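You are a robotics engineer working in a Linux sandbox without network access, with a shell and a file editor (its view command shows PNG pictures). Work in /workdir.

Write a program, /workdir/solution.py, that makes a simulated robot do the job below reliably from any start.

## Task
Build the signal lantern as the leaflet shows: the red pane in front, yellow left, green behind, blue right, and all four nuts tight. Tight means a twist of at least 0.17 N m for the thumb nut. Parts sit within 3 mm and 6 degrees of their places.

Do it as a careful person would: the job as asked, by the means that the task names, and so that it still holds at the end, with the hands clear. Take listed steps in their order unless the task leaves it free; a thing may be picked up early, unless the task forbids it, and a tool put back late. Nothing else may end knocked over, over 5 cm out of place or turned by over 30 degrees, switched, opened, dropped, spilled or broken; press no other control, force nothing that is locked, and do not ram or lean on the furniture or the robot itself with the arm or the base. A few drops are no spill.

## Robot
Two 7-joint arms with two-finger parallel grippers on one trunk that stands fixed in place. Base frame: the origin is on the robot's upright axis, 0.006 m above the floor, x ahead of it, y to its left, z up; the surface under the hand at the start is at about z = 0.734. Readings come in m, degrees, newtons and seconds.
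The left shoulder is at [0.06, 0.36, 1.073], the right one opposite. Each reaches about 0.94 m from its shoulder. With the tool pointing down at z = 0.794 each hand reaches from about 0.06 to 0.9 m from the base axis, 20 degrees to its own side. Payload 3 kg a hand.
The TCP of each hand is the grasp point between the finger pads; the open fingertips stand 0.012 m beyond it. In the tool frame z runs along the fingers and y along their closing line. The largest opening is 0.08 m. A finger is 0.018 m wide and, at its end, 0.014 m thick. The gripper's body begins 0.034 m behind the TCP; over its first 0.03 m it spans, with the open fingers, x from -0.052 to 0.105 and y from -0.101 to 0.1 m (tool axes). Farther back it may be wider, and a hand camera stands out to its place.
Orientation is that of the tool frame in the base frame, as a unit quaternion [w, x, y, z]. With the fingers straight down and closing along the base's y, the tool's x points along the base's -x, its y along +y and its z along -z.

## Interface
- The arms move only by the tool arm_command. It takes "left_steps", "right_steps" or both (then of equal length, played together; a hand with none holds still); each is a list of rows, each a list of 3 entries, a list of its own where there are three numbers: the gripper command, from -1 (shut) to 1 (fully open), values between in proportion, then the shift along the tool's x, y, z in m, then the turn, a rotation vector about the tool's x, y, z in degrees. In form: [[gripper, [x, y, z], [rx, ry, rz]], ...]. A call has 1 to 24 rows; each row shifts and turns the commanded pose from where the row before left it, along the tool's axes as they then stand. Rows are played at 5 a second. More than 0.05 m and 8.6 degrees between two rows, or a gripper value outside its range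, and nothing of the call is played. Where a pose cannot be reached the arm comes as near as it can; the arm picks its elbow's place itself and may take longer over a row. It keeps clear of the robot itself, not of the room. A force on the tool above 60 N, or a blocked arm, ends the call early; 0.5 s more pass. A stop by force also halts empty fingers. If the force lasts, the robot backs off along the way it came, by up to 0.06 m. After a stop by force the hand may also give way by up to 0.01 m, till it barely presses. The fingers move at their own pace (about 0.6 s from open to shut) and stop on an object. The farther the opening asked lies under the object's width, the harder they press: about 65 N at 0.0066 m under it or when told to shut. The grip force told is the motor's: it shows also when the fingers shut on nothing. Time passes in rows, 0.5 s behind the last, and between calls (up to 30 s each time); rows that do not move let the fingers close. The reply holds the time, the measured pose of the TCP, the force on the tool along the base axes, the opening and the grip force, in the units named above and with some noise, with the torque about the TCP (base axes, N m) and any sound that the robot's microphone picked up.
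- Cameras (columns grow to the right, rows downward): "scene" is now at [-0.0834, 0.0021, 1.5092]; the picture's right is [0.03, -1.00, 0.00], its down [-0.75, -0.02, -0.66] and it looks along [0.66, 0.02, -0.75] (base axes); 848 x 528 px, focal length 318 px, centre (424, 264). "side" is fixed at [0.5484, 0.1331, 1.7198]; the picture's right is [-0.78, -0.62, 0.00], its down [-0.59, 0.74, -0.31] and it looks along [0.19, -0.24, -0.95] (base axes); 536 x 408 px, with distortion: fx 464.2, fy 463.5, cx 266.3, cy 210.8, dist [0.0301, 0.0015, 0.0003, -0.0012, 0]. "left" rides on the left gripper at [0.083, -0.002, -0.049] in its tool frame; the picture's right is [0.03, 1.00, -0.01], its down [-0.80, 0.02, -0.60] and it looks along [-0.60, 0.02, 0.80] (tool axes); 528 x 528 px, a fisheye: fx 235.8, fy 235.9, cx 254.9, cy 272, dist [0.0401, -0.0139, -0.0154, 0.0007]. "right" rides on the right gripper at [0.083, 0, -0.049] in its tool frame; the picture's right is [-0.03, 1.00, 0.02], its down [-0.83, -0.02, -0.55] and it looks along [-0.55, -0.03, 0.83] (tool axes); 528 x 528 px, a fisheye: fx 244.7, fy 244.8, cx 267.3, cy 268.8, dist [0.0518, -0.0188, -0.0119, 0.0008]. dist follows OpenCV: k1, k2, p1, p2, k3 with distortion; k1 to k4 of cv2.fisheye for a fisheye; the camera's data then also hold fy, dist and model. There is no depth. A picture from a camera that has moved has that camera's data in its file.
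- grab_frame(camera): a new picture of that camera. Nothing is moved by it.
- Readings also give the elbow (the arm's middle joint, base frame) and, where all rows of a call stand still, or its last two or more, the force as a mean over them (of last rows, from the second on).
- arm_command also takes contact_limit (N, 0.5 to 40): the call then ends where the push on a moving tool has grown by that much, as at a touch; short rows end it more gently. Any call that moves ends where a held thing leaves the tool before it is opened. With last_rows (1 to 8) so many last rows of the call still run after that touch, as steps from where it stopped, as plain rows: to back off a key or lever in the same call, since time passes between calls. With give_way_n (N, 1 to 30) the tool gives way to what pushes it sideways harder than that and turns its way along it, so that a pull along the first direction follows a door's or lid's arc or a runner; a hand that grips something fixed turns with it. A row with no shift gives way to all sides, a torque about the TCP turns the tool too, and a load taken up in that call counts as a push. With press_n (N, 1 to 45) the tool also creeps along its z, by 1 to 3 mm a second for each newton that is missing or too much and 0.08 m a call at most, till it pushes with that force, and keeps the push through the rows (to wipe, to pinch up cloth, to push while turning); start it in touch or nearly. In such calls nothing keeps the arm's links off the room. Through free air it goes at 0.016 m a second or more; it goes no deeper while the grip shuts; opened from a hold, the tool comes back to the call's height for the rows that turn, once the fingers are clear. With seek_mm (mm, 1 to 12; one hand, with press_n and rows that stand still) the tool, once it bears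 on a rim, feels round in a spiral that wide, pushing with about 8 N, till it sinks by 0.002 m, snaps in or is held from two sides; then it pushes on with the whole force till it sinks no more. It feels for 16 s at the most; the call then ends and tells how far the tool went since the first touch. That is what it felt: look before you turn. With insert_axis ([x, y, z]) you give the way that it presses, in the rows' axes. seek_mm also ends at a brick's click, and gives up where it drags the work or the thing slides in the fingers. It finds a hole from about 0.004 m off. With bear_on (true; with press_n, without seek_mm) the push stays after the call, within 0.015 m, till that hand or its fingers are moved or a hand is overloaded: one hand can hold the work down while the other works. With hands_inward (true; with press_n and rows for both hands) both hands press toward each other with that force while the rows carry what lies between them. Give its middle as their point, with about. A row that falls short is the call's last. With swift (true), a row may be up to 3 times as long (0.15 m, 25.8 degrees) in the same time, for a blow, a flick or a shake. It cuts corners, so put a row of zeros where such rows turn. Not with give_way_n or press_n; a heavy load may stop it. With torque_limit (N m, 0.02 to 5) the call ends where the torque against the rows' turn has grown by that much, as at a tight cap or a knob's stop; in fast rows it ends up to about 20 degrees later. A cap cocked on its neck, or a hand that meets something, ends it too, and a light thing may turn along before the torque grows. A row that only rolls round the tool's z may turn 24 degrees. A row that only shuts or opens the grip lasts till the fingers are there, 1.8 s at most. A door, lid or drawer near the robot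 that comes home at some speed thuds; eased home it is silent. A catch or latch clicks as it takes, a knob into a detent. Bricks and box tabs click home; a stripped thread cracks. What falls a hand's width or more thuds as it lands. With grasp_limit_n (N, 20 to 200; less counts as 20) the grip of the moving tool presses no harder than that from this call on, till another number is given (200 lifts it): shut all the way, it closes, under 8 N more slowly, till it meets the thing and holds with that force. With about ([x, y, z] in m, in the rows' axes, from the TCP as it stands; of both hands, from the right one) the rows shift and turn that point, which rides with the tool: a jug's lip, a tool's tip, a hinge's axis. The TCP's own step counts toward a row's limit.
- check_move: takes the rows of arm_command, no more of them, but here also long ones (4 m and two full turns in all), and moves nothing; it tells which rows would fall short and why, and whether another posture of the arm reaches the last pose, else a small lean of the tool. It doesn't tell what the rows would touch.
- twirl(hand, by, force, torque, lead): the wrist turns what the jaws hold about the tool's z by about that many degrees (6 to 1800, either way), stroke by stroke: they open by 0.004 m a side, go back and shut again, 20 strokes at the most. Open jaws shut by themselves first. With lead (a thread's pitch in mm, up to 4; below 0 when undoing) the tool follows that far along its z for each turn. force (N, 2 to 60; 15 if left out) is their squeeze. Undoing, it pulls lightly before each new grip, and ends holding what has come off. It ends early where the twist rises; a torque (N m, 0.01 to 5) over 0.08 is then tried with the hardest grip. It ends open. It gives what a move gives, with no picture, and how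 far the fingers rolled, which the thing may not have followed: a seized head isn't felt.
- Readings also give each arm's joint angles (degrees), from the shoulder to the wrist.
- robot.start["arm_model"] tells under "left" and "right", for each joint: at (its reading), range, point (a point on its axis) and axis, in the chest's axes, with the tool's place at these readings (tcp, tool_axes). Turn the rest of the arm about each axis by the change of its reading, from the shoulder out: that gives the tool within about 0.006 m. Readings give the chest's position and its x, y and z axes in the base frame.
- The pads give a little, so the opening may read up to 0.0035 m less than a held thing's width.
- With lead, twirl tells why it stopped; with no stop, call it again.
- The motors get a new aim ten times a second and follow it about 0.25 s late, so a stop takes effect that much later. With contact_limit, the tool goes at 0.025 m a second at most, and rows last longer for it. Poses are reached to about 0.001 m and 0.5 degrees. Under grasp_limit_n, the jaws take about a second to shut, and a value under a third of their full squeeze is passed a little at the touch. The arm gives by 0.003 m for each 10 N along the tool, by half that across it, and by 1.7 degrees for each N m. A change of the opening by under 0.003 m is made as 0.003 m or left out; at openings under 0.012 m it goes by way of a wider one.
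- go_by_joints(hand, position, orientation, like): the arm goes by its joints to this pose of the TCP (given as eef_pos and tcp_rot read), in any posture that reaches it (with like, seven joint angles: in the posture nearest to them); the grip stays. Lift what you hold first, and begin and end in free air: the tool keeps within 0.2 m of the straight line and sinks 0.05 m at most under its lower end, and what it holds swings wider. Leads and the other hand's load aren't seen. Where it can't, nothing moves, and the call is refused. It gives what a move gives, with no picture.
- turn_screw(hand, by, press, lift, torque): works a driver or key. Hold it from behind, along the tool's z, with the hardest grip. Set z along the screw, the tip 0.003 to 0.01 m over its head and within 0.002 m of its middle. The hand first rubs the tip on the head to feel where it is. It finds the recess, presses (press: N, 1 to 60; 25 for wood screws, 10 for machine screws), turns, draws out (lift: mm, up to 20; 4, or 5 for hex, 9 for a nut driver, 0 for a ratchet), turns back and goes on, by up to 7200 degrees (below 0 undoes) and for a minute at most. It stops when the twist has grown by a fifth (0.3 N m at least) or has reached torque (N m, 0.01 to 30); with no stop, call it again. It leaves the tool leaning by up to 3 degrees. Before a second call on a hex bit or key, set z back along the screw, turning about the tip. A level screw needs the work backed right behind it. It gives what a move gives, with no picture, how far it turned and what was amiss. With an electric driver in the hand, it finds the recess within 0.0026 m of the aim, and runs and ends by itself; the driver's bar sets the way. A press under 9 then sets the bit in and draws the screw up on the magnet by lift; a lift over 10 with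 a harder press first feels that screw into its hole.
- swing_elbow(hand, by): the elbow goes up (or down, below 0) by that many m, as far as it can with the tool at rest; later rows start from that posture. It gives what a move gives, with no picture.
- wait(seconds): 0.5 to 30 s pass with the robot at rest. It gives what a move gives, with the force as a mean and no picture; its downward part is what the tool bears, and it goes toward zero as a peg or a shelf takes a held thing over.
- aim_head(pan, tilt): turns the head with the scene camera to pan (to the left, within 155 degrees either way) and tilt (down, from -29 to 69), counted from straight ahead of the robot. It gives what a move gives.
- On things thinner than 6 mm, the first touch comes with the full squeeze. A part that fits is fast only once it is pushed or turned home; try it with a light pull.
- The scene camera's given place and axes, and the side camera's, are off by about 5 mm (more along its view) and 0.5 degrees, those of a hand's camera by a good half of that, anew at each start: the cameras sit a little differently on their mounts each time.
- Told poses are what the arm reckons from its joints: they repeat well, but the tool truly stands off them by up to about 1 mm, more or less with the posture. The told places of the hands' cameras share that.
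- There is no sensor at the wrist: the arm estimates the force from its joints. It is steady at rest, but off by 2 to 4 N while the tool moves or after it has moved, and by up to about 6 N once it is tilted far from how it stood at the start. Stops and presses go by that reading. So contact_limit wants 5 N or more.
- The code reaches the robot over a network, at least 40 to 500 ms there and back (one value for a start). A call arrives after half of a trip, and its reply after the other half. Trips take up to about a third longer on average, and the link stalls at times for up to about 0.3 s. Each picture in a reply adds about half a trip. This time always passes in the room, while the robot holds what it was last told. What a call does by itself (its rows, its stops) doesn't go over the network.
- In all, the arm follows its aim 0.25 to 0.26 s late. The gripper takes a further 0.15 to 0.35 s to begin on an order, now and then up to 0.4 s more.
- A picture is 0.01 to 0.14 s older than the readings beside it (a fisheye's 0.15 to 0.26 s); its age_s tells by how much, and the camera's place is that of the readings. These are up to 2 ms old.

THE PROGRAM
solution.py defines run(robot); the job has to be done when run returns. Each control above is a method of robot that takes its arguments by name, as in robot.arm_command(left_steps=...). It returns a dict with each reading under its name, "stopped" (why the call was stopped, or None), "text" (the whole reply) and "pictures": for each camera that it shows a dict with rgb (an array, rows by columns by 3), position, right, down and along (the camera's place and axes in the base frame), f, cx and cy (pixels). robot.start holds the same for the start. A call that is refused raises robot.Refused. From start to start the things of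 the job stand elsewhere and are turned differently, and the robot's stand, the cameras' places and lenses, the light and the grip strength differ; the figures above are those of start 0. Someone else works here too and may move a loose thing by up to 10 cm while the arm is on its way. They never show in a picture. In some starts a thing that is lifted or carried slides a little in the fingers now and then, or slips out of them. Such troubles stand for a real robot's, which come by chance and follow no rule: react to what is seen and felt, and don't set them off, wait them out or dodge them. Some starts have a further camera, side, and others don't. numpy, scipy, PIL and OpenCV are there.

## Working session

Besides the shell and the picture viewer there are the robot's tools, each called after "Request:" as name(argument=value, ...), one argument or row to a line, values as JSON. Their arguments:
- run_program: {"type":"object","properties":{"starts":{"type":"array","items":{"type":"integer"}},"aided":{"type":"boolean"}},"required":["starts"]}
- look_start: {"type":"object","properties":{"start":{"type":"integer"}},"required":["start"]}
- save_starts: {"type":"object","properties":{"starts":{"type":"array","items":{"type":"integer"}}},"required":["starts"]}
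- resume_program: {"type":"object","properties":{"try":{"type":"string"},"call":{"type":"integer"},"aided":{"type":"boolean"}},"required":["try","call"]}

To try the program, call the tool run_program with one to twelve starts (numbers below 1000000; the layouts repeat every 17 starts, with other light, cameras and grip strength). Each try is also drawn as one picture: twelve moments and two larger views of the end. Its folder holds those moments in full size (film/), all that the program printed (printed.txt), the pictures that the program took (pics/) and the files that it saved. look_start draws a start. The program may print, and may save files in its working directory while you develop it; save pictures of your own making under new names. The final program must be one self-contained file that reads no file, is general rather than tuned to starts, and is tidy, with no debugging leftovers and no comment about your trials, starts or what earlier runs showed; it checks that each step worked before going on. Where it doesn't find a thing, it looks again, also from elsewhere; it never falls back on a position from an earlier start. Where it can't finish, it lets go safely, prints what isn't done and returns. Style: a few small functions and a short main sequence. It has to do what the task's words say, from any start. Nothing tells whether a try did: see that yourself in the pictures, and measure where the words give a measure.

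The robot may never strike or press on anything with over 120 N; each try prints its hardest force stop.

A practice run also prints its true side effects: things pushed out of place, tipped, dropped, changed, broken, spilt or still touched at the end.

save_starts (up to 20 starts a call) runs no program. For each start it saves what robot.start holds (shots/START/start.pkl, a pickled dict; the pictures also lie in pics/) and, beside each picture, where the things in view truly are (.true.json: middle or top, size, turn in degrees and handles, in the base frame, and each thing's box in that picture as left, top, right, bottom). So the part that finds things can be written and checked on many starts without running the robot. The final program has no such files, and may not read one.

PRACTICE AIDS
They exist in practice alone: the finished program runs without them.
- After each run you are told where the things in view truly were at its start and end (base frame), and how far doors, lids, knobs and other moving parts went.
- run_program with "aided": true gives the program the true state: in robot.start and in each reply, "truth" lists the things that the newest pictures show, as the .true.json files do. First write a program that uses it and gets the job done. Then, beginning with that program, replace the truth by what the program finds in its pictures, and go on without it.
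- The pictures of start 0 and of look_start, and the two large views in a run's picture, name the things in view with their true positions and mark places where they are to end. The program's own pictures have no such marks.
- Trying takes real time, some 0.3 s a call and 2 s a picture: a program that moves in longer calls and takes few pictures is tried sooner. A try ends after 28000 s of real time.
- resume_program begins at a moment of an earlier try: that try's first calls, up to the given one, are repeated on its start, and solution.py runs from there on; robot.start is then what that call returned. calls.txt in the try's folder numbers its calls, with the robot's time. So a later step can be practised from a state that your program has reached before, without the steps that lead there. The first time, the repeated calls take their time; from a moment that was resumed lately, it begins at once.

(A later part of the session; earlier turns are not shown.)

```bash
cd /workdir && ls && wc -l src/*.py && cat mk.sh rs.sh && cat src/10_geometry.py src/20_camera.py
```

```text
__pycache__
dev
mk.sh
pics
rs.sh
runs
shots
solution.py
src
start0
tools_truth.py
  105 src/10_geometry.py
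  295 src/20_camera.py
  213 src/30_parts.py
  138 src/40_hand.py
  156 src/50_bench.py
   83 src/60_grips.py
  132 src/70_handling.py
  217 src/80_fitting.py
   83 src/90_main.py
 1422 total
#!/bin/bash
# development build: sources plus logging
cd /workdir; cat src/[1-5]*.py dev/dbg.py src/[6-9]*.py $@ > solution.py; python3 -m py_compile solution.py && echo built
#!/bin/bash
cd /workdir; python3 dev/embed.py $1 $2 > /tmp/embed.py; ./mk.sh /tmp/embed.py $3
import copy
import dataclasses
import functools
import itertools
import operator

import cv2
import numpy as np
from scipy import ndimage
from scipy.spatial import ConvexHull
from scipy.spatial.transform import Rotation

MM = 0.001
UP = np.array([0.0, 0.0, 1.0])
CORNERS = ((1, 1), (-1, 1), (-1, -1), (1, -1))
QUARTERS = (0, 90, 180, 270)
FIRST = operator.itemgetter(0)
GAMMA = 1.6
AREA = np.array([(0.28, -0.64), (0.96, 0.6)])  # the part of the table that is searched, x and y

# Colours, by the logarithms of green, red / green and blue / green, counted from the table's.
TINTS = {
    "table": lambda g, r, b: (g > -0.6) & (abs(r + 0.02) < 0.14) & (abs(b - 0.02) < 0.17),
    "dark": lambda g, r, b: (g < -0.4) & (b > 0.03) & (r > -0.05) & (r < 0.4),
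    "white": lambda g, r, b: (g > -0.2) & (r > 0.05) & (r < 0.4) & (b > -0.12),
    "brass": lambda g, r, b: (r - b > 0.35) & (b < -0.12) & (r > 0.05) & (r < 0.75),
    "wood": lambda g, r, b: (r > 0.22) & (r < 0.75) & (b < 0.05),
    "red": lambda g, r, b: r > 0.62,
    "yellow": lambda g, r, b: (b < -0.45) & (r > 0.1) & (r < 0.72),
    "green": lambda g, r, b: (r + b < -0.32) & (r < 0.08),
    "blue": lambda g, r, b: (b - r > 0.33) & (b > 0.35),
}


class Trouble(Exception):
    """A step has not worked."""


# ---------------------------------------------------------------- geometry

def turn(vector):
    """Rotation matrix of a rotation vector in degrees."""
    return cv2.Rodrigues(np.radians(np.asarray(vector, float)))[0]


def turn_of(matrix):
    return Rotation.from_matrix(matrix).as_rotvec(degrees=True)


def about_z(degrees):
    return turn([0, 0, degrees])


def yaw_of(matrix):
    return np.degrees(np.arctan2(matrix[1, 0], matrix[0, 0]))


def tilt_of(matrix):
    return np.degrees(np.arccos(np.clip(matrix[2, 2], -1, 1)))


def wrap(degrees, period=360):
    return (degrees + period / 2) % period - period / 2


def norm(v):
    return np.linalg.norm(v, axis=-1)


def unit(v):
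    return v / (norm(v)[..., None] + 1e-12)


def pointing_down(yaw, pitch=0.0, lean=0.0):
    """Tool axes with the fingers down and the hand's camera looking toward yaw."""
    return about_z(yaw) @ turn([lean, 0, 0]) @ turn([0, 180 - pitch, 0])


class Pose:
    """Axes R (as columns) and origin p."""

    def __init__(self, R=None, p=(0, 0, 0)):
        self.R = np.eye(3) if R is None else np.array(R, float)
        self.p = np.array(p, float)

    def __matmul__(self, other):
        return Pose(self.R @ other.R, self.R @ other.p + self.p)

    def inverse(self):
        return Pose(self.R.T, -self.R.T @ self.p)

    def outer(self, points):
        return np.asarray(points, float) @ self.R.T + self.p

    def inner(self, points):
        return (np.asarray(points, float) - self.p) @ self.R

    def moved(self, shift=(0, 0, 0), degrees=(0, 0, 0)):
        """Shifted along, and turned in place about, the outer axes."""
        return Pose(turn(degrees) @ self.R, self.p + shift)

    def raised(self, height):
        return Pose(self.R, self.p + height * UP)


# ---------------------------------------------------------------- pictures

class View:
    """A picture, its lens and the pose of its camera."""

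    def __init__(self, picture):
        self.rgb = picture["rgb"].astype(np.float32)
        self.focal = np.array([picture["f"], picture.get("fy", picture["f"])])
        self.centre = np.array([picture["cx"], picture["cy"]]) - 0.5
        self.fisheye = picture["dist"] if picture.get("model") == "fisheye" else None
        u, _, vt = np.linalg.svd(np.column_stack([picture[k] for k in ("right", "down", "along")]))
        self.told = self.pose = Pose(u @ vt, picture["position"])
        self.screens = []  # the hands, which hide what is behind them
        self.tones = np.log(cv2.GaussianBlur(self.rgb, (0, 0), 0.8) + 10)

    def corrected(self, error):
        other = copy.copy(self)
        other.pose = self.told @ error
        return other

    def shifted(self, shift):
        return self.corrected(self.told.inverse() @ self.pose.moved(shift))

    def pixels(self, points):
        c = self.pose.inner(points)
        if self.fisheye is None:
            gain = 1 / np.maximum(c[..., 2], 1e-6)
        else:
            radius = np.hypot(c[..., 0], c[..., 1]) + 1e-12
            angle = np.minimum(np.arctan2(radius, c[..., 2]), 1.3)
            gain = angle * np.polyval([*self.fisheye[::-1], 1], angle ** 2) / radius
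        return self.centre + self.focal * c[..., :2] * gain[..., None]

    def rays(self, pixels):
        xy = (np.asarray(pixels, float) - self.centre) / self.focal
        radius = norm(xy)
        angle = np.arctan(radius)
        if self.fisheye is not None:
            for _ in range(8):
                angle = radius / np.polyval([*self.fisheye[::-1], 1], np.minimum(angle, 1.3) ** 2)
        rays = np.concatenate([unit(xy) * np.sin(angle)[..., None], np.cos(angle)[..., None]], -1)
        return rays @ self.pose.R.T

    def on_level(self, pixels, z):
        rays = self.rays(pixels)
        return self.pose.p + rays * (z - self.pose.p[2]) / np.minimum(rays[..., 2:], -0.05)

    def colours(self, pixels, image=None, how=cv2.INTER_LINEAR):
        """The picture's values at a 2D array of pixel places."""
        image = self.rgb if image is None else image
        return cv2.remap(image, pixels.astype(np.float32), None, how, borderMode=cv2.BORDER_REPLICATE)

    def balance(self, level):
        """Counts the tones from the table's, so that light and white balance drop out."""
        pixels = np.stack(np.meshgrid(*(np.arange(0, n, 8) for n in self.rgb.shape[1::-1])), -1).reshape(-1, 2)
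        points = self.on_level(pixels, level)
        on_table = np.all((points[:, :2] > AREA[0]) & (points[:, :2] < AREA[1]), axis=1) & self.shows(points)
        tones = self.tones[pixels[on_table, 1], pixels[on_table, 0]]
        if len(tones) > 20:
            green = tones @ (-1, 1.5, -0.5)
            self.tones = self.tones - np.median(tones[green >= np.percentile(green, 25)], axis=0)

    def tinted(self, points, tint):
        """Whether the picture has that tint at a 2D array of points."""
        red, green, blue = np.moveaxis(self.colours(self.pixels(points), self.tones), -1, 0)
        return TINTS[tint](green, red - green, blue - green)

    def shows(self, points, things=()):
        """Which points lie in the picture and behind neither a hand nor one of the things."""
        pixels = self.pixels(points)
        good = np.all((pixels > 5) & (pixels < np.array(self.rgb.shape[1::-1]) - 6), axis=-1)
        if self.fisheye is not None:
            good &= norm(pixels - self.centre) < 0.47 * self.rgb.shape[0]
        for thing in [*things, *self.screens]:
            if good.any():
                good[good] = ~thing.hides(points[good], self.pose.p)
        return good


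class Shape:
    """A model in mm: solids that hide what is behind them, and edges that show in a picture.

    An edge's tone is the way in which the logarithm of the colour changes toward its inner side.
    Solids without a tone have no edges.
    """

    def __init__(self, spacing=2.0):
        self.spacing = spacing
        self.boxes, self.drums, self.flanks = [], [], []
        self.samples = np.zeros((0, 6, 3))  # place, direction, inward, tone and the two faces' normals

    def _add(self, *columns):
        self.samples = np.concatenate([self.samples, np.stack(np.broadcast_arrays(*columns), 1)])

    def _between(self, a, b):
        count = max(1, int(norm(b - a) / self.spacing + 0.37))
        return a + np.outer((np.arange(count) + 1) / (count + 1), b - a)

    def _round(self, radius):
        angle = np.linspace(0, 2 * np.pi, max(16, int(6.3 * radius / self.spacing)), endpoint=False)
        return np.column_stack([np.cos(angle), np.sin(angle), 0 * angle])

    def box(self, x, y, half_x, half_y, low, high, tone=None, along=(0, 1, 2), trim=0.0):
        middle, half = np.array([x, y, (low + high) / 2]), np.array([half_x, half_y, (high - low) / 2])
        self.boxes.append((middle - half, middle + half))
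        for axis, (i, j) in itertools.product(along if tone is not None else (), CORNERS):
            way, first, second = np.roll(np.eye(3), -axis, 0) * [[1], [i], [j]]
            centre, arm = middle + (first + second) * half, way * (half[axis] - trim)
            self._add(self._between(centre - arm, centre + arm), way, -first - second, tone, first, second)
        return self

    def drum(self, x, y, radius, low, high, tone=None, ends=(-1, 1)):
        self.drums.append((x, y, radius, low, high))
        if tone is not None:
            self.flanks.append((self._between(np.array([x, y, low]), np.array([x, y, high])), radius, tone))
            self.rims(x, y, radius, low, high, tone, ends)
        return self

    def rims(self, x, y, radius, low, high, tone, ends=(-1, 1), wall=1):
        """The rims of a drum or, with wall = -1, of a hole."""
        out = self._round(radius)
        for end in ends:
            places = np.array([x, y, high if end > 0 else low]) + radius * out
            self._add(places, np.cross(UP, out), -end * UP - wall * out, tone, end * UP, wall * out)
        return self

    def spot(self, radius, z, tone):
        """A round mark about the axis."""
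        out = self._round(radius)
        self._add(z * UP + radius * out, np.cross(UP, out), -out, tone, UP, -UP)
        return self

    def border(self, a, b, inward, tone, turns=(0,)):
        """A straight edge of a mark, repeated at those turns about z."""
        for R in map(about_z, turns):
            self._add(self._between(R @ a, R @ b), unit(R @ b - R @ a), R @ inward, tone, UP, -UP)
        return self

    def outline(self, eye):
        """Place, direction, inward and tone of the samples that are outlines or marks from eye."""
        facing = np.einsum("nfk,nk->nf", self.samples[:, 4:], eye - self.samples[:, 0]) > 0
        parts = [self.samples[facing[:, 0] != facing[:, 1], :4]]
        for axis, radius, tone in self.flanks:
            offset = (eye - axis[0])[:2]
            spread = np.arccos(min(1.0, radius / (norm(offset) + 1e-9)))
            for angle in np.arctan2(offset[1], offset[0]) + np.array([-spread, spread]):
                out = np.array([np.cos(angle), np.sin(angle), 0])
                parts.append(np.stack(np.broadcast_arrays(axis + radius * out, UP, -out, tone), 1))
        return np.concatenate(parts).transpose(1, 0, 2)

    def hides(self, points, eye, margin):
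        """Which lines of sight from eye to the points pass through a solid grown by margin."""
        way = points - eye
        way[np.abs(way) < 1e-9] = 1e-9
        hidden = np.zeros(len(points), bool)
        for low, high in np.array(self.boxes, float):
            a, b = (low - margin - eye) / way, (high + margin - eye) / way
            hidden |= np.maximum(np.minimum(a, b).max(1), 0) < np.minimum(np.maximum(a, b).min(1), 1)
        flat = (way[:, :2] ** 2).sum(1)
        for x, y, radius, low, high in self.drums:
            offset = eye[:2] - (x, y)
            middle = -(way[:, :2] @ offset) / flat
            half = np.sqrt(np.maximum(middle ** 2 - (offset @ offset - (radius + margin) ** 2) / flat, 0))
            a, b = (low - margin - eye[2]) / way[:, 2], (high + margin - eye[2]) / way[:, 2]
            enter = np.maximum(np.maximum(middle - half, np.minimum(a, b)), 0)
            hidden |= enter < np.minimum(np.minimum(middle + half, np.maximum(a, b)), 1)
        return hidden

    def distance(self, points):
        """From each point to the nearest solid."""
        gaps = [norm(np.maximum(np.maximum(low - points, points - high), 0))
                for low, high in np.array(self.boxes, float)]
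        for x, y, radius, low, high in self.drums:
            across = np.maximum(norm(points[:, :2] - (x, y)) - radius, 0)
            gaps.append(np.hypot(across, np.maximum(np.maximum(low - points[:, 2], points[:, 2] - high), 0)))
        return np.min(gaps, axis=0)

    def frame(self):
        """Points along all edges of the solids."""
        wires = Shape(6.0)
        for low, high in self.boxes:
            wires.box(*((low + high) / 2)[:2], *((high - low) / 2)[:2], low[2], high[2], STEEL, trim=-3)
        for drum in self.drums:
            wires.rims(*drum, STEEL)
        return wires.samples[:, 0]


class Thing:
    """A shape at a pose; size is the length in m of one model mm."""

    def __init__(self, name, shape, pose, size=MM):
        self.name, self.shape, self.pose, self.size = name, shape, pose, size

    def at(self, pose):
        return Thing(self.name, self.shape, pose, self.size)

    def point(self, local):
        return self.pose.outer(np.asarray(local, float) * self.size)

    def local(self, points):
        return self.pose.inner(points) / self.size

    def hides(self, points, eye, margin=0.8):
        return self.shape.hides(self.local(points), self.local(eye), margin)

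    def distance(self, points):
        return self.shape.distance(self.local(points)) * self.size

    def gap(self, others):
        """The least distance to any of the other things."""
        own = self.point(self.shape.frame)
        return min([min(other.distance(own).min(), self.distance(other.point(other.shape.frame)).min())
                    for other in others], default=1.0)


class Outline:
    """The samples of a thing's edges that a view can show, with their inward normals in the picture."""

    def __init__(self, view, thing, others):
        local, ways, inward, tone = thing.shape.outline(thing.local(view.pose.p))
        points = thing.point(local)
        pixels = view.pixels(points)
        along = view.pixels(thing.point(local + 0.1 * ways)) - pixels
        normal = unit(along[:, ::-1] * (1, -1))
        normal[((view.pixels(thing.point(local + 0.1 * inward)) - pixels) * normal).sum(1) < 0] *= -1
        length = norm(along) * 10 * thing.shape.spacing
        own = ~thing.hides(points, view.pose.p, -0.05) & (length > 0.2)
        keep = own & view.shows(points, others)
        self.local, self.pixels, self.normal, self.tone = local[keep], pixels[keep], normal[keep], tone[keep]
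        self.share = np.minimum(length[keep] / 3, 1)
        self.visible = keep.sum() / max(own.sum(), 1)


class Edges(Outline):
    """Where the picture shows those edges, searched within reach pixels of the model's."""

    def __init__(self, view, thing, others, reach):
        super().__init__(view, thing, others)
        self.offset, self.strength = self._search(view, reach) if len(self.local) else np.zeros((2, 0))
        self.found = self.pixels + self.offset[:, None] * self.normal
        self.weight = self.share * np.clip((self.strength - 3) / 15, 0, 1)

    def _search(self, view, reach):
        steps = np.arange(-reach - 3, reach + 3.1, 0.5)
        places = self.pixels[:, None] + steps[None, :, None] * self.normal[:, None]
        along = self.normal[:, None, ::-1] * (1, -1)
        profile = np.maximum(sum(view.colours(places + k * along, how=cv2.INTER_CUBIC) for k in (-1, 0, 1)) / 3, 0)
        change = ndimage.gaussian_filter1d(np.log(profile + 10), 1.5, axis=1, order=1)
        level = profile.mean(axis=(1, 2), keepdims=True) + 10
        light = level / GAMMA * (profile / level) ** GAMMA  # a lens blurs light, not grey values
        slope = 2 * norm(ndimage.gaussian_filter1d(light, 1.2, axis=1, order=1))
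        peak = (slope >= np.roll(slope, 1, 1)) & (slope > np.roll(slope, -1, 1)) & (np.abs(steps) <= reach)
        peak &= (change * self.tone[:, None]).sum(2) >= 0
        best = np.argmax(peak * slope * np.exp(-(steps / reach) ** 2), axis=1).clip(1, len(steps) - 2)
        rows = np.arange(len(best))
        before, top, after = (slope[rows, best + k] for k in (-1, 0, 1))
        between = 0.5 * (after - before) / np.maximum(2 * top - before - after, 1e-6)
        return steps[best] + 0.5 * between.clip(-1, 1), top * peak[rows, best]

    def misses(self, view, thing):
        return ((view.pixels(thing.point(self.local)) - self.found) * self.normal).sum(1)


def agreement(edges, within=1.0):
    """The part of the model's visible edges that the pictures bear out."""
    hit = sum((e.share * (e.strength > 6) * (np.abs(e.offset) < within)).sum() for e in edges)
    return hit / max(sum(e.share.sum() for e in edges), 5)


def fit(sightings, spread, reaches=(5, 3, 2, 1.5), start=None):
    """The numbers x for which the (view, thing, others) of sightings(x) match their pictures best.

    spread is how far each number is expected to lie from zero. Also gives the edges found.
    """
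    spread = np.asarray(spread, float)
    x = np.zeros(len(spread)) if start is None else np.array(start, float)
    for reach in reaches:
        edges = [Edges(*sighting, reach) for sighting in sightings(x)]

        def misses(values):
            return np.concatenate([e.misses(*s[:2]) for e, s in zip(edges, sightings(values))])

        now = misses(x)
        slopes = np.column_stack([(misses(x + 1e-3 * step) - now) / 1e-3 for step in np.diag(spread)])
        trust = np.concatenate([e.weight for e in edges])
        change = np.zeros(len(x))
        for width in np.geomspace(reach, 0.3 * reach, 8):
            weight = trust / (1 + ((now + slopes @ change) / width) ** 2) ** 2
            weighted = slopes.T * weight
            change = -np.linalg.solve(weighted @ slopes + np.eye(len(x)), weighted @ now + x / spread)
        x = x + change * spread
    return x, [Edges(*sighting, 2.5) for sighting in sightings(x)]
```

```bash
cd /workdir && cat src/30_parts.py src/40_hand.py
```

```text
# ---------------------------------------------------------------- the kit, in model mm

DARK, BRASS, WAX, WOOD, STEEL = np.array([(-0.3, -0.5, -0.2), (0.7, 0.3, -1), (1.6, -1, 0), (1, -0.8, -0.2), (0, 0, 0)])
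PANES = {  # the side of the base, as x and y, and the tone
    "yellow": (-1, 0, (0.5, 0.5, -1)),
    "green": (0, 1, (-0.6, 1, -0.5)),
    "red": (0, -1, (1, -0.8, -0.2)),
    "blue": (1, 0, (-0.5, -0.5, 1)),
}
ORDER = ["candle", *["post"] * 4, *PANES, "roof", *["nut"] * 4]
TIGHT, PITCH = 0.17, 0.85 * MM  # of a nut: N m, and m for each turn
PLATE, ROD, RACK_FLOOR = 63.5, 48.15, 6.0
PLATE_TOP, RING_TOP, POST_TOP, ROOF_TOP, THREAD_TOP, STUD_TOP = 15.1, 26.1, 116.6, 118.8, 124.0, 128.0


def circle(radius, z, count):
    angle = np.linspace(0, 2 * np.pi, count, endpoint=False)
    return np.column_stack([radius * np.cos(angle), radius * np.sin(angle), z + 0 * angle])


def base_shape():
    """The plate's edges are bevelled; the FRONT label lies toward -y."""
    shape = Shape(2.5).box(0, 0, PLATE, PLATE, 2.1, 12.9, DARK, (0, 1), 2)
    for i, j in CORNERS:
        shape.box(i * ROD, j * ROD, 3.7, 3.7, PLATE_TOP, 110, STEEL, (2,))
        shape.drum(i * ROD, j * ROD, 3.5, 110, 116).drum(i * ROD, j * ROD, 2.5, 116, STUD_TOP, STEEL, ())
    shape.drum(0, 0, 24.2, PLATE_TOP, 26).spot(24.2, RING_TOP, -DARK).spot(21.4, RING_TOP, DARK)
    for side in (-1, 1):
        shape.border((side * 27, -62, PLATE_TOP), (side * 27, -52.2, PLATE_TOP), (-side, 0, 0), -DARK)
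    return shape.border((-27, -52.2, PLATE_TOP), (27, -52.2, PLATE_TOP), (0, -1, 0), -DARK)


def post_shape():
    shape = Shape().box(0, 0, 10.45, 10.45, 0, 101, BRASS)
    for side in (-1, 1):
        shape.border((10.45, side * 2.1, 0), (10.45, side * 2.1, 101), (0, -side, 0), DARK, QUARTERS)
    return shape.border((4.05, -4.05, 101), (4.05, 4.05, 101), (-1, 0, 0), DARK, QUARTERS)


def roof_shape():
    """The loop on the chimney lies along x."""
    shape = Shape(2.0).box(0, 0, PLATE, PLATE, 0, 2, DARK, (0, 1), 1)
    shape.drum(0, 0, 36, 2, 8).drum(0, 0, 28, 8, 16).drum(0, 0, 20, 16, 41).drum(0, 0, 22.5, 40, 45)
    shape.drum(0, 0, 14, 45, 50).box(0, 0, 12, 2, 50, 72.3)
    for i, j in CORNERS:
        shape.rims(i * ROD, j * ROD, 3, 0, 2, DARK, wall=-1)
    return shape


@dataclasses.dataclass
class Kind:
    """How one sort of thing looks, is held and is fitted."""

    shape: Shape
    tint: str
    core: np.ndarray    # points that show the tint however the thing is turned about z
    repeat: int         # degrees after which its outline is the same; 0 if it is round
    same: int = 0       # degrees after which it suits its place again
    mark: tuple = None  # points and their tint, which tell like outlines apart
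    floor: float = 0    # the height at which it stands when loose
    hold: float = 0     # the height of the TCP over its foot
    width: float = 0    # between the pads
    slant: int = 0      # how far the tool may be pitched against it for fitting
    places: list = ()   # x, y, z and yaw on the base
    entry: float = 0    # how far over its place it first meets the lantern
    push: float = 7     # newtons with which it is lowered into its place


KINDS = {
    "base": Kind(base_shape(), "dark", circle(40, PLATE_TOP, 8), 90, 360, hold=29, width=48.4, slant=16,
                 mark=([(x, -57.5, PLATE_TOP) for x in range(-24, 25, 3)], "white")),
    "roof": Kind(roof_shape(), "dark", circle(48, 2, 8), 90, 180, hold=43, width=43, slant=24,
                 mark=(circle(10.3, 0, 16)[:9, [0, 2, 1]] + (0, 0, 60.3), "brass"),
                 places=[(0, 0, POST_TOP, 0)], entry=STUD_TOP - POST_TOP),
    **{colour: Kind(Shape().box(0, 0, 40.35, 1.45, 0, 99, np.array(tone), (0, 2), 3), colour,
                    np.outer((70, 80, 90), UP), 180, 180, floor=RACK_FLOOR, hold=90, width=3, slant=24,
                    places=[(x * ROD, y * ROD, PLATE_TOP, 90 * x)], entry=POST_TOP - PLATE_TOP)
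       for colour, (x, y, tone) in PANES.items()},
    "pane rack": Kind(Shape(3).box(0, 0, 107.7, 46.3, 0, 25, WOOD, (0, 1), 3), "wood", circle(12, 25, 6), 180),
    "post rack": Kind(Shape(3).box(0, 0, 103.8, 27, 0, 23, WOOD, (0, 1), 3), "wood", circle(20, 23, 8), 180),
    "post": Kind(post_shape(), "brass", np.vstack([45 * UP, 65 * UP, circle(7, 80, 4), circle(7, 92, 4)]), 90, 90,
                 floor=RACK_FLOOR, hold=90, width=21, slant=40,
                 places=[(i * ROD, j * ROD, PLATE_TOP, 0) for i, j in CORNERS], entry=STUD_TOP - PLATE_TOP),
    "candle": Kind(Shape().drum(0, 0, 19.1, 0, 50.4, WAX), "white", circle(10, 50, 4), 0, hold=43, width=38.2, slant=24,
                   places=[(0, 0, PLATE_TOP, 0)], entry=RING_TOP - PLATE_TOP, push=18),
    "nut": Kind(Shape(1.0).drum(0, 0, 11.2, 3.9, 13.6, BRASS).drum(0, 0, 6, 0, 3.9).spot(2.7, 14.3, DARK), "brass",
                circle(7, 13, 6), 0, hold=15.5, width=22.3, slant=8,
                places=[(i * ROD, j * ROD, THREAD_TOP, 0) for i, j in CORNERS], entry=STUD_TOP - THREAD_TOP),
}


# ---------------------------------------------------------------- finding things

def grid(low, high, step, z):
    return np.stack(np.meshgrid(np.arange(low[0], high[0], step), np.arange(low[1], high[1], step), [z],
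                                indexing="ij"), -1)[:, :, 0]


def nearest(views, point):
    return sorted(views, key=lambda view: norm(view.pose.p[:2] - point[:2]))[:3]


def tint_share(views, points, tint, others=()):
    """For each row of points, the part of their sightings that has the tint."""
    seen = [view.shows(points, others) for view in views]
    hits = sum((view.tinted(points, tint) & shown).sum(-1) for view, shown in zip(views, seen))
    return hits / np.maximum(sum(shown.sum(-1) for shown in seen), 0.6 * points.shape[1])


def find_rim(views, level):
    """The lines that bound the table, as far as it is seen: rows of outward normal and offset."""
    points = grid((0.1, -0.8), (1.1, 0.8), 8 * MM, level)
    tinted = tint_share(views, points.reshape(-1, 1, 3), "table").reshape(points.shape[:2]) > 0.55
    patches = ndimage.label(ndimage.binary_opening(tinted))[0]
    if not patches.any():
        raise Trouble("the table is not to be seen")
    return ConvexHull(points[patches == 1 + np.argmax(np.bincount(patches.ravel())[1:]), :2]).equations


def brightening(view, points):
    """From -1 to 1: how clearly the picture gets brighter over each point, from the row before to the row after."""
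    red, shown = view.colours(view.pixels(points), view.tones)[..., 0], view.shows(points)
    return np.clip(np.gradient(red, axis=0) / 0.15, -1, 1) * shown


def find_leaflet(views, level):
    """The card that leans behind the parts, by its foot on the table and then by its two sides."""
    points = grid((0.72, -0.55), (1.05, 0.55), 4 * MM, level)
    votes = sum(brightening(view, points) * view.tinted(points - (0.008, 0, 0), "table")
                * view.tinted(points + (0.008, 0, 0), "white") for view in views)
    lines = []
    for R in map(about_z, np.arange(-30, 30, 0.5)):
        counts = np.bincount(np.rint(points @ R[:, 0] / (4 * MM)).astype(int).ravel(), votes.ravel())
        lines.append((counts.max(), Pose(R, R[:, 0] * counts.argmax() * 4 * MM + level * UP)))
    across = np.arange(-800, 800, 4)
    face = np.stack(np.meshgrid([0], across, np.arange(10, 220, 5), indexing="ij"), -1)[0] * MM
    cards = []
    for lean in range(5, 35):
        pose = max(lines, key=FIRST)[1] @ Pose(turn((0, lean, 0)))
        steps = sum(brightening(view, pose.outer(face)).mean(1) for view in views)
        sides = (steps[:, None] - steps) * (abs(across - across[:, None] - 445) < 70)
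        right, left = across[list(np.unravel_index(sides.argmax(), sides.shape))]
        shape = Shape().box(20, (left + right) / 2, 20, (left - right) / 2 + 8, 0, 340)
        cards.append((sides.max(), Thing("leaflet", shape, pose)))
    return max(cards, key=FIRST)[1]


def contrast(views, thing, shifts, others):
    """From 0 to 1 for each shift of the thing: how well its outline stands out in the pictures."""
    total, count = np.zeros(len(shifts)), 0.0
    for view in views:
        outline = Outline(view, thing, others)
        some = np.flatnonzero(outline.tone.any(1))
        if outline.visible < 0.3 or len(some) < 8:
            continue
        some = some[::1 + len(some) // 70]
        pixels = view.pixels(thing.point(outline.local[some]) + shifts[:, None])
        inner, outer = (view.colours(pixels + k * outline.normal[some], view.tones) for k in (1.5, -1.5))
        change = ((inner - outer) * outline.tone[some]).sum(-1)
        total += outline.visible * np.average(np.clip(change / 0.25, -0.5, 1), axis=1, weights=outline.share[some])
        count += outline.visible
    return total / max(count, 0.6)


def refine(thing, views, others=(), spread=(4, 4, 0.01, 0.01, 0.01, 5), reaches=(4, 2.5, 1.5, 1.5)):
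    """The thing moved to where the pictures show it, and how well they bear it out."""
    def moved(x):
        return thing.at(thing.pose.moved(x[:3] * MM, x[3:]))

    x, edges = fit(lambda x: [(view, moved(x), others) for view in views], spread, reaches)
    return moved(x), agreement(edges)


def rated(thing, views, others):
    """A score from 0 to 1 for how much the pictures look like the thing, and the thing refined."""
    kind = KINDS[thing.name]
    thing, borne_out = refine(thing, views, others, reaches=(6, 4, 2.5, 1.5, 1.5))
    tint = tint_share(views, thing.point(kind.core)[None], kind.tint, others)[0]
    return (contrast(views, thing, np.zeros((1, 3)), others)[0] + 2 * borne_out + tint) / 4, thing


def faced(thing, views):
    """The thing turned so that its mark lies where the pictures show it, and by how much that wins."""
    points, tint = KINDS[thing.name].mark
    turned = [thing.at(thing.pose @ Pose(about_z(90 * k))) for k in range(4)]
    shares = tint_share(views, np.array([t.point(points) for t in turned]), tint)
    return turned[np.argmax(shares)], np.diff(np.sort(shares)[[1, 3]])[0]


def search(model, views, others, low, high, repeat, tile=0.03):
    """The likeliest poses of the model, turned about z and shifted into a rectangle, best first."""
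    kind = KINDS[model.name]
    spots, core = grid(low, high, 2.5 * MM, 0), model.point(kind.core)
    hits = sum(view.tinted(spots + point, kind.tint).astype(int) for view in views for point in core[::2])
    spots = spots[hits >= 2]
    if not len(spots):
        return []
    shares = np.concatenate([tint_share(views, some[:, None] + core, kind.tint, others)
                             for some in np.array_split(spots, 1 + len(spots) // 20000)])
    spots = spots[shares >= max(0.3, 0.6 * shares.max())]
    tiles = np.floor(spots[:, :2] / tile) @ (1000, 1)
    found = []
    for number in np.unique(tiles):
        some = spots[tiles == number]
        middle = some.mean(0)
        near = nearest(views, middle)
        things = [model.at(Pose(about_z(yaw), middle) @ model.pose) for yaw in np.arange(0, repeat or 1, 5)]
        scores = np.array([contrast(near, thing, some - middle, others) for thing in things])
        which, where = np.unravel_index(np.argmax(scores), scores.shape)
        found.append((scores.max(), things[which].at(things[which].pose.moved(some[where] - middle)), near))
    return sorted(found, key=lambda entry: -entry[0])


# ---------------------------------------------------------------- the hands

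STILL = [0.0, 0.0, 0.0]
CRUISE = 245  # a height of the TCP, in model mm, at which a carried part clears everything


def gripper_shape(opening, camera=None):
    """The gripper in mm in the tool's frame; with the camera's place also the camera and the wrist."""
    shape = Shape().box(0, 0, 21, 103, -100, -33)
    for side in (-1, 1):
        shape.box(0, side * (opening / 2 + 7), 9.5, 7.5, -9, 12)
        shape.box(0, side * (opening / 2 + 14), 10.5, 7, -20, -5)
        shape.box(0, side * (opening / 2 + 19), 11, 8, -35, -18)
    if camera is not None:
        shape.box(camera[0] + 6, camera[1], 21, 17, camera[2] - 32, camera[2] + 8)
        shape.box(50, 0, 30, 12, -100, -65).box(-36, 0, 16, 22, -90, -42)
        shape.drum(0, 0, 34, -106, -70).drum(0, 0, 60, -250, -106)
    return shape


class Hand:
    """One arm with its gripper and camera. held is the part in it, posed in the tool's frame."""

    def __init__(self, robot, side):
        self.robot, self.side = robot, side
        self.sign = 1 if side == "left" else -1
        self.shoulder = np.add(robot.start["chest position"], robot.start["arm_model"][side]["point"][0])
        self.read(robot.start)
        self.aim, self.width = self.pose, 0.08
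        self.camera_error, self.held = Pose(), None
        self.camera = self.pose.inner(robot.start["pictures"][side]["position"])

    def read(self, reply, rested=False):
        w, x, y, z = reply[self.side + "_tcp_rot"]
        self.pose = Pose(Rotation.from_quat([x, y, z, w]).as_matrix(), reply[self.side + "_eef_pos"])
        self.twist = reply[self.side + "_ft_torque"][2]
        self.opening = reply[self.side + "_opening"]
        self.stopped, self.rested = reply.get("stopped"), rested

    def look(self):
        if not self.rested:
            self.read(self.robot.wait(seconds=0.5), rested=True)
        view = View(self.robot.grab_frame(camera=self.side)["pictures"][self.side])
        view.screens.append(Thing("hand", gripper_shape(self.opening / MM), self.pose))
        return view.corrected(self.camera_error)

    def body(self, pose, opening):
        return Thing("hand", gripper_shape(opening / MM, self.camera / MM), pose)

    def load(self):
        """The held part where it now is."""
        return self.held.at(self.pose @ self.held.pose)

    def heading(self, pose):
        """The tool's yaw, counted so that it lies nearest to the middle of the last joint's range."""
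        middle = np.degrees(np.arctan2(*(pose.p - self.shoulder)[1::-1])) - self.sign * 45
        offset = wrap(np.degrees(np.arctan2(-pose.R[0, 1], pose.R[1, 1])) - middle)
        return middle + offset, offset

    def spare(self, pose):
        """How much farther the arm could stretch at that pose."""
        wrist = pose.p - 0.207 * pose.R[:, 2] - self.shoulder
        along = wrist @ pose.R[:, 2]
        return 0.719 - np.hypot(norm(wrist - along * pose.R[:, 2]) - 0.088, along)

    def reaches(self, pose, spare=0.005):
        return self.spare(pose) > spare and abs(self.heading(pose)[1]) < 140

    def within_reach(self, pose, spare=0.005):
        """The pose, drawn toward the shoulder as far as needed."""
        while self.spare(pose) < spare:
            pose = pose.moved(0.002 * unit((self.shoulder - pose.p) * (1, 1, 0.05)))
        return pose

    def rows_to(self, target, speed):
        """Rows along a straight line, turning the way round that the last joint allows."""
        start = self.aim
        yaw = self.heading(target)[0] - self.heading(start)[0]
        rest = turn_of((about_z(yaw) @ start.R).T @ target.R)
        count = int(max(norm(target.p - start.p) / (speed / 5), (abs(yaw) + norm(rest)) / 8.4)) + 1
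        rows = []
        for part in np.arange(1, count + 1) / count:
            pose = Pose(about_z(yaw * part) @ start.R @ turn(rest * part), start.p + part * (target.p - start.p))
            step = self.aim.inverse() @ pose
            rows.append([self.width / 0.04 - 1, step.p.tolist(), turn_of(step.R).tolist()])
            self.aim = pose
        return rows

    def rolls(self, degrees, step):
        """Rows that only turn the tool about its z."""
        count = int(abs(degrees) / step - 1e-6) + 1
        self.aim = self.aim @ Pose(about_z(degrees))
        return [[self.width / 0.04 - 1, STILL, [0.0, 0.0, float(degrees / count)]]] * count

    def play(self, rows, **options):
        """Plays the rows and tells whether all of them ran."""
        for first in range(0, len(rows), 24):
            self.read(self.robot.arm_command(**{self.side + "_steps": rows[first:first + 24]}, **options))
            if self.stopped:
                self.aim = self.pose
                return False
        return True

    def pause(self, count=2):
        return [[self.width / 0.04 - 1, STILL, STILL]] * count

    def go(self, *targets, speed=0.22):
        """Moves through free air."""
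        if norm(self.aim.p - self.pose.p) > 2 * MM or norm(turn_of(self.aim.R.T @ self.pose.R)) > 1:
            self.aim = self.pose
        rows = [row for target in targets for row in self.rows_to(target, speed)]
        if not self.play(rows + self.pause(1)):
            raise Trouble(f"the {self.side} hand was stopped: {self.stopped}")

    def feel(self, target, speed, limit=7):
        """Moves until the push grows by limit; tells whether it got all the way."""
        return self.play(self.rows_to(target, speed), contact_limit=limit)

    def travel(self, target, height):
        """Up to the height, across, and down to the target."""
        ends = [self.within_reach(pose.raised(max(height - pose.p[2], 0))) for pose in (self.aim, target)]
        self.go(*ends, target)

    def settle(self, target, within=0.25 * MM):
        """Comes to rest close to the target; the joints stick, so each correction takes a new run-up."""
        aim = target
        for _ in range(7):
            self.go(aim.moved((-2.5 * MM, self.sign * 2.5 * MM, 3 * MM)), aim)
            miss, skew = target.p - self.pose.p, turn_of(target.R @ self.pose.R.T)
            if norm(miss[:2]) < within and abs(miss[2]) < 0.8 * MM and norm(skew) < 0.3:
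                break
            aim = aim.moved(0.8 * miss, 0.7 * skew)

    def jaws(self, width, **options):
        self.width = float(np.clip(width, 0, 0.08))
        self.play(self.pause(2), **options)
```

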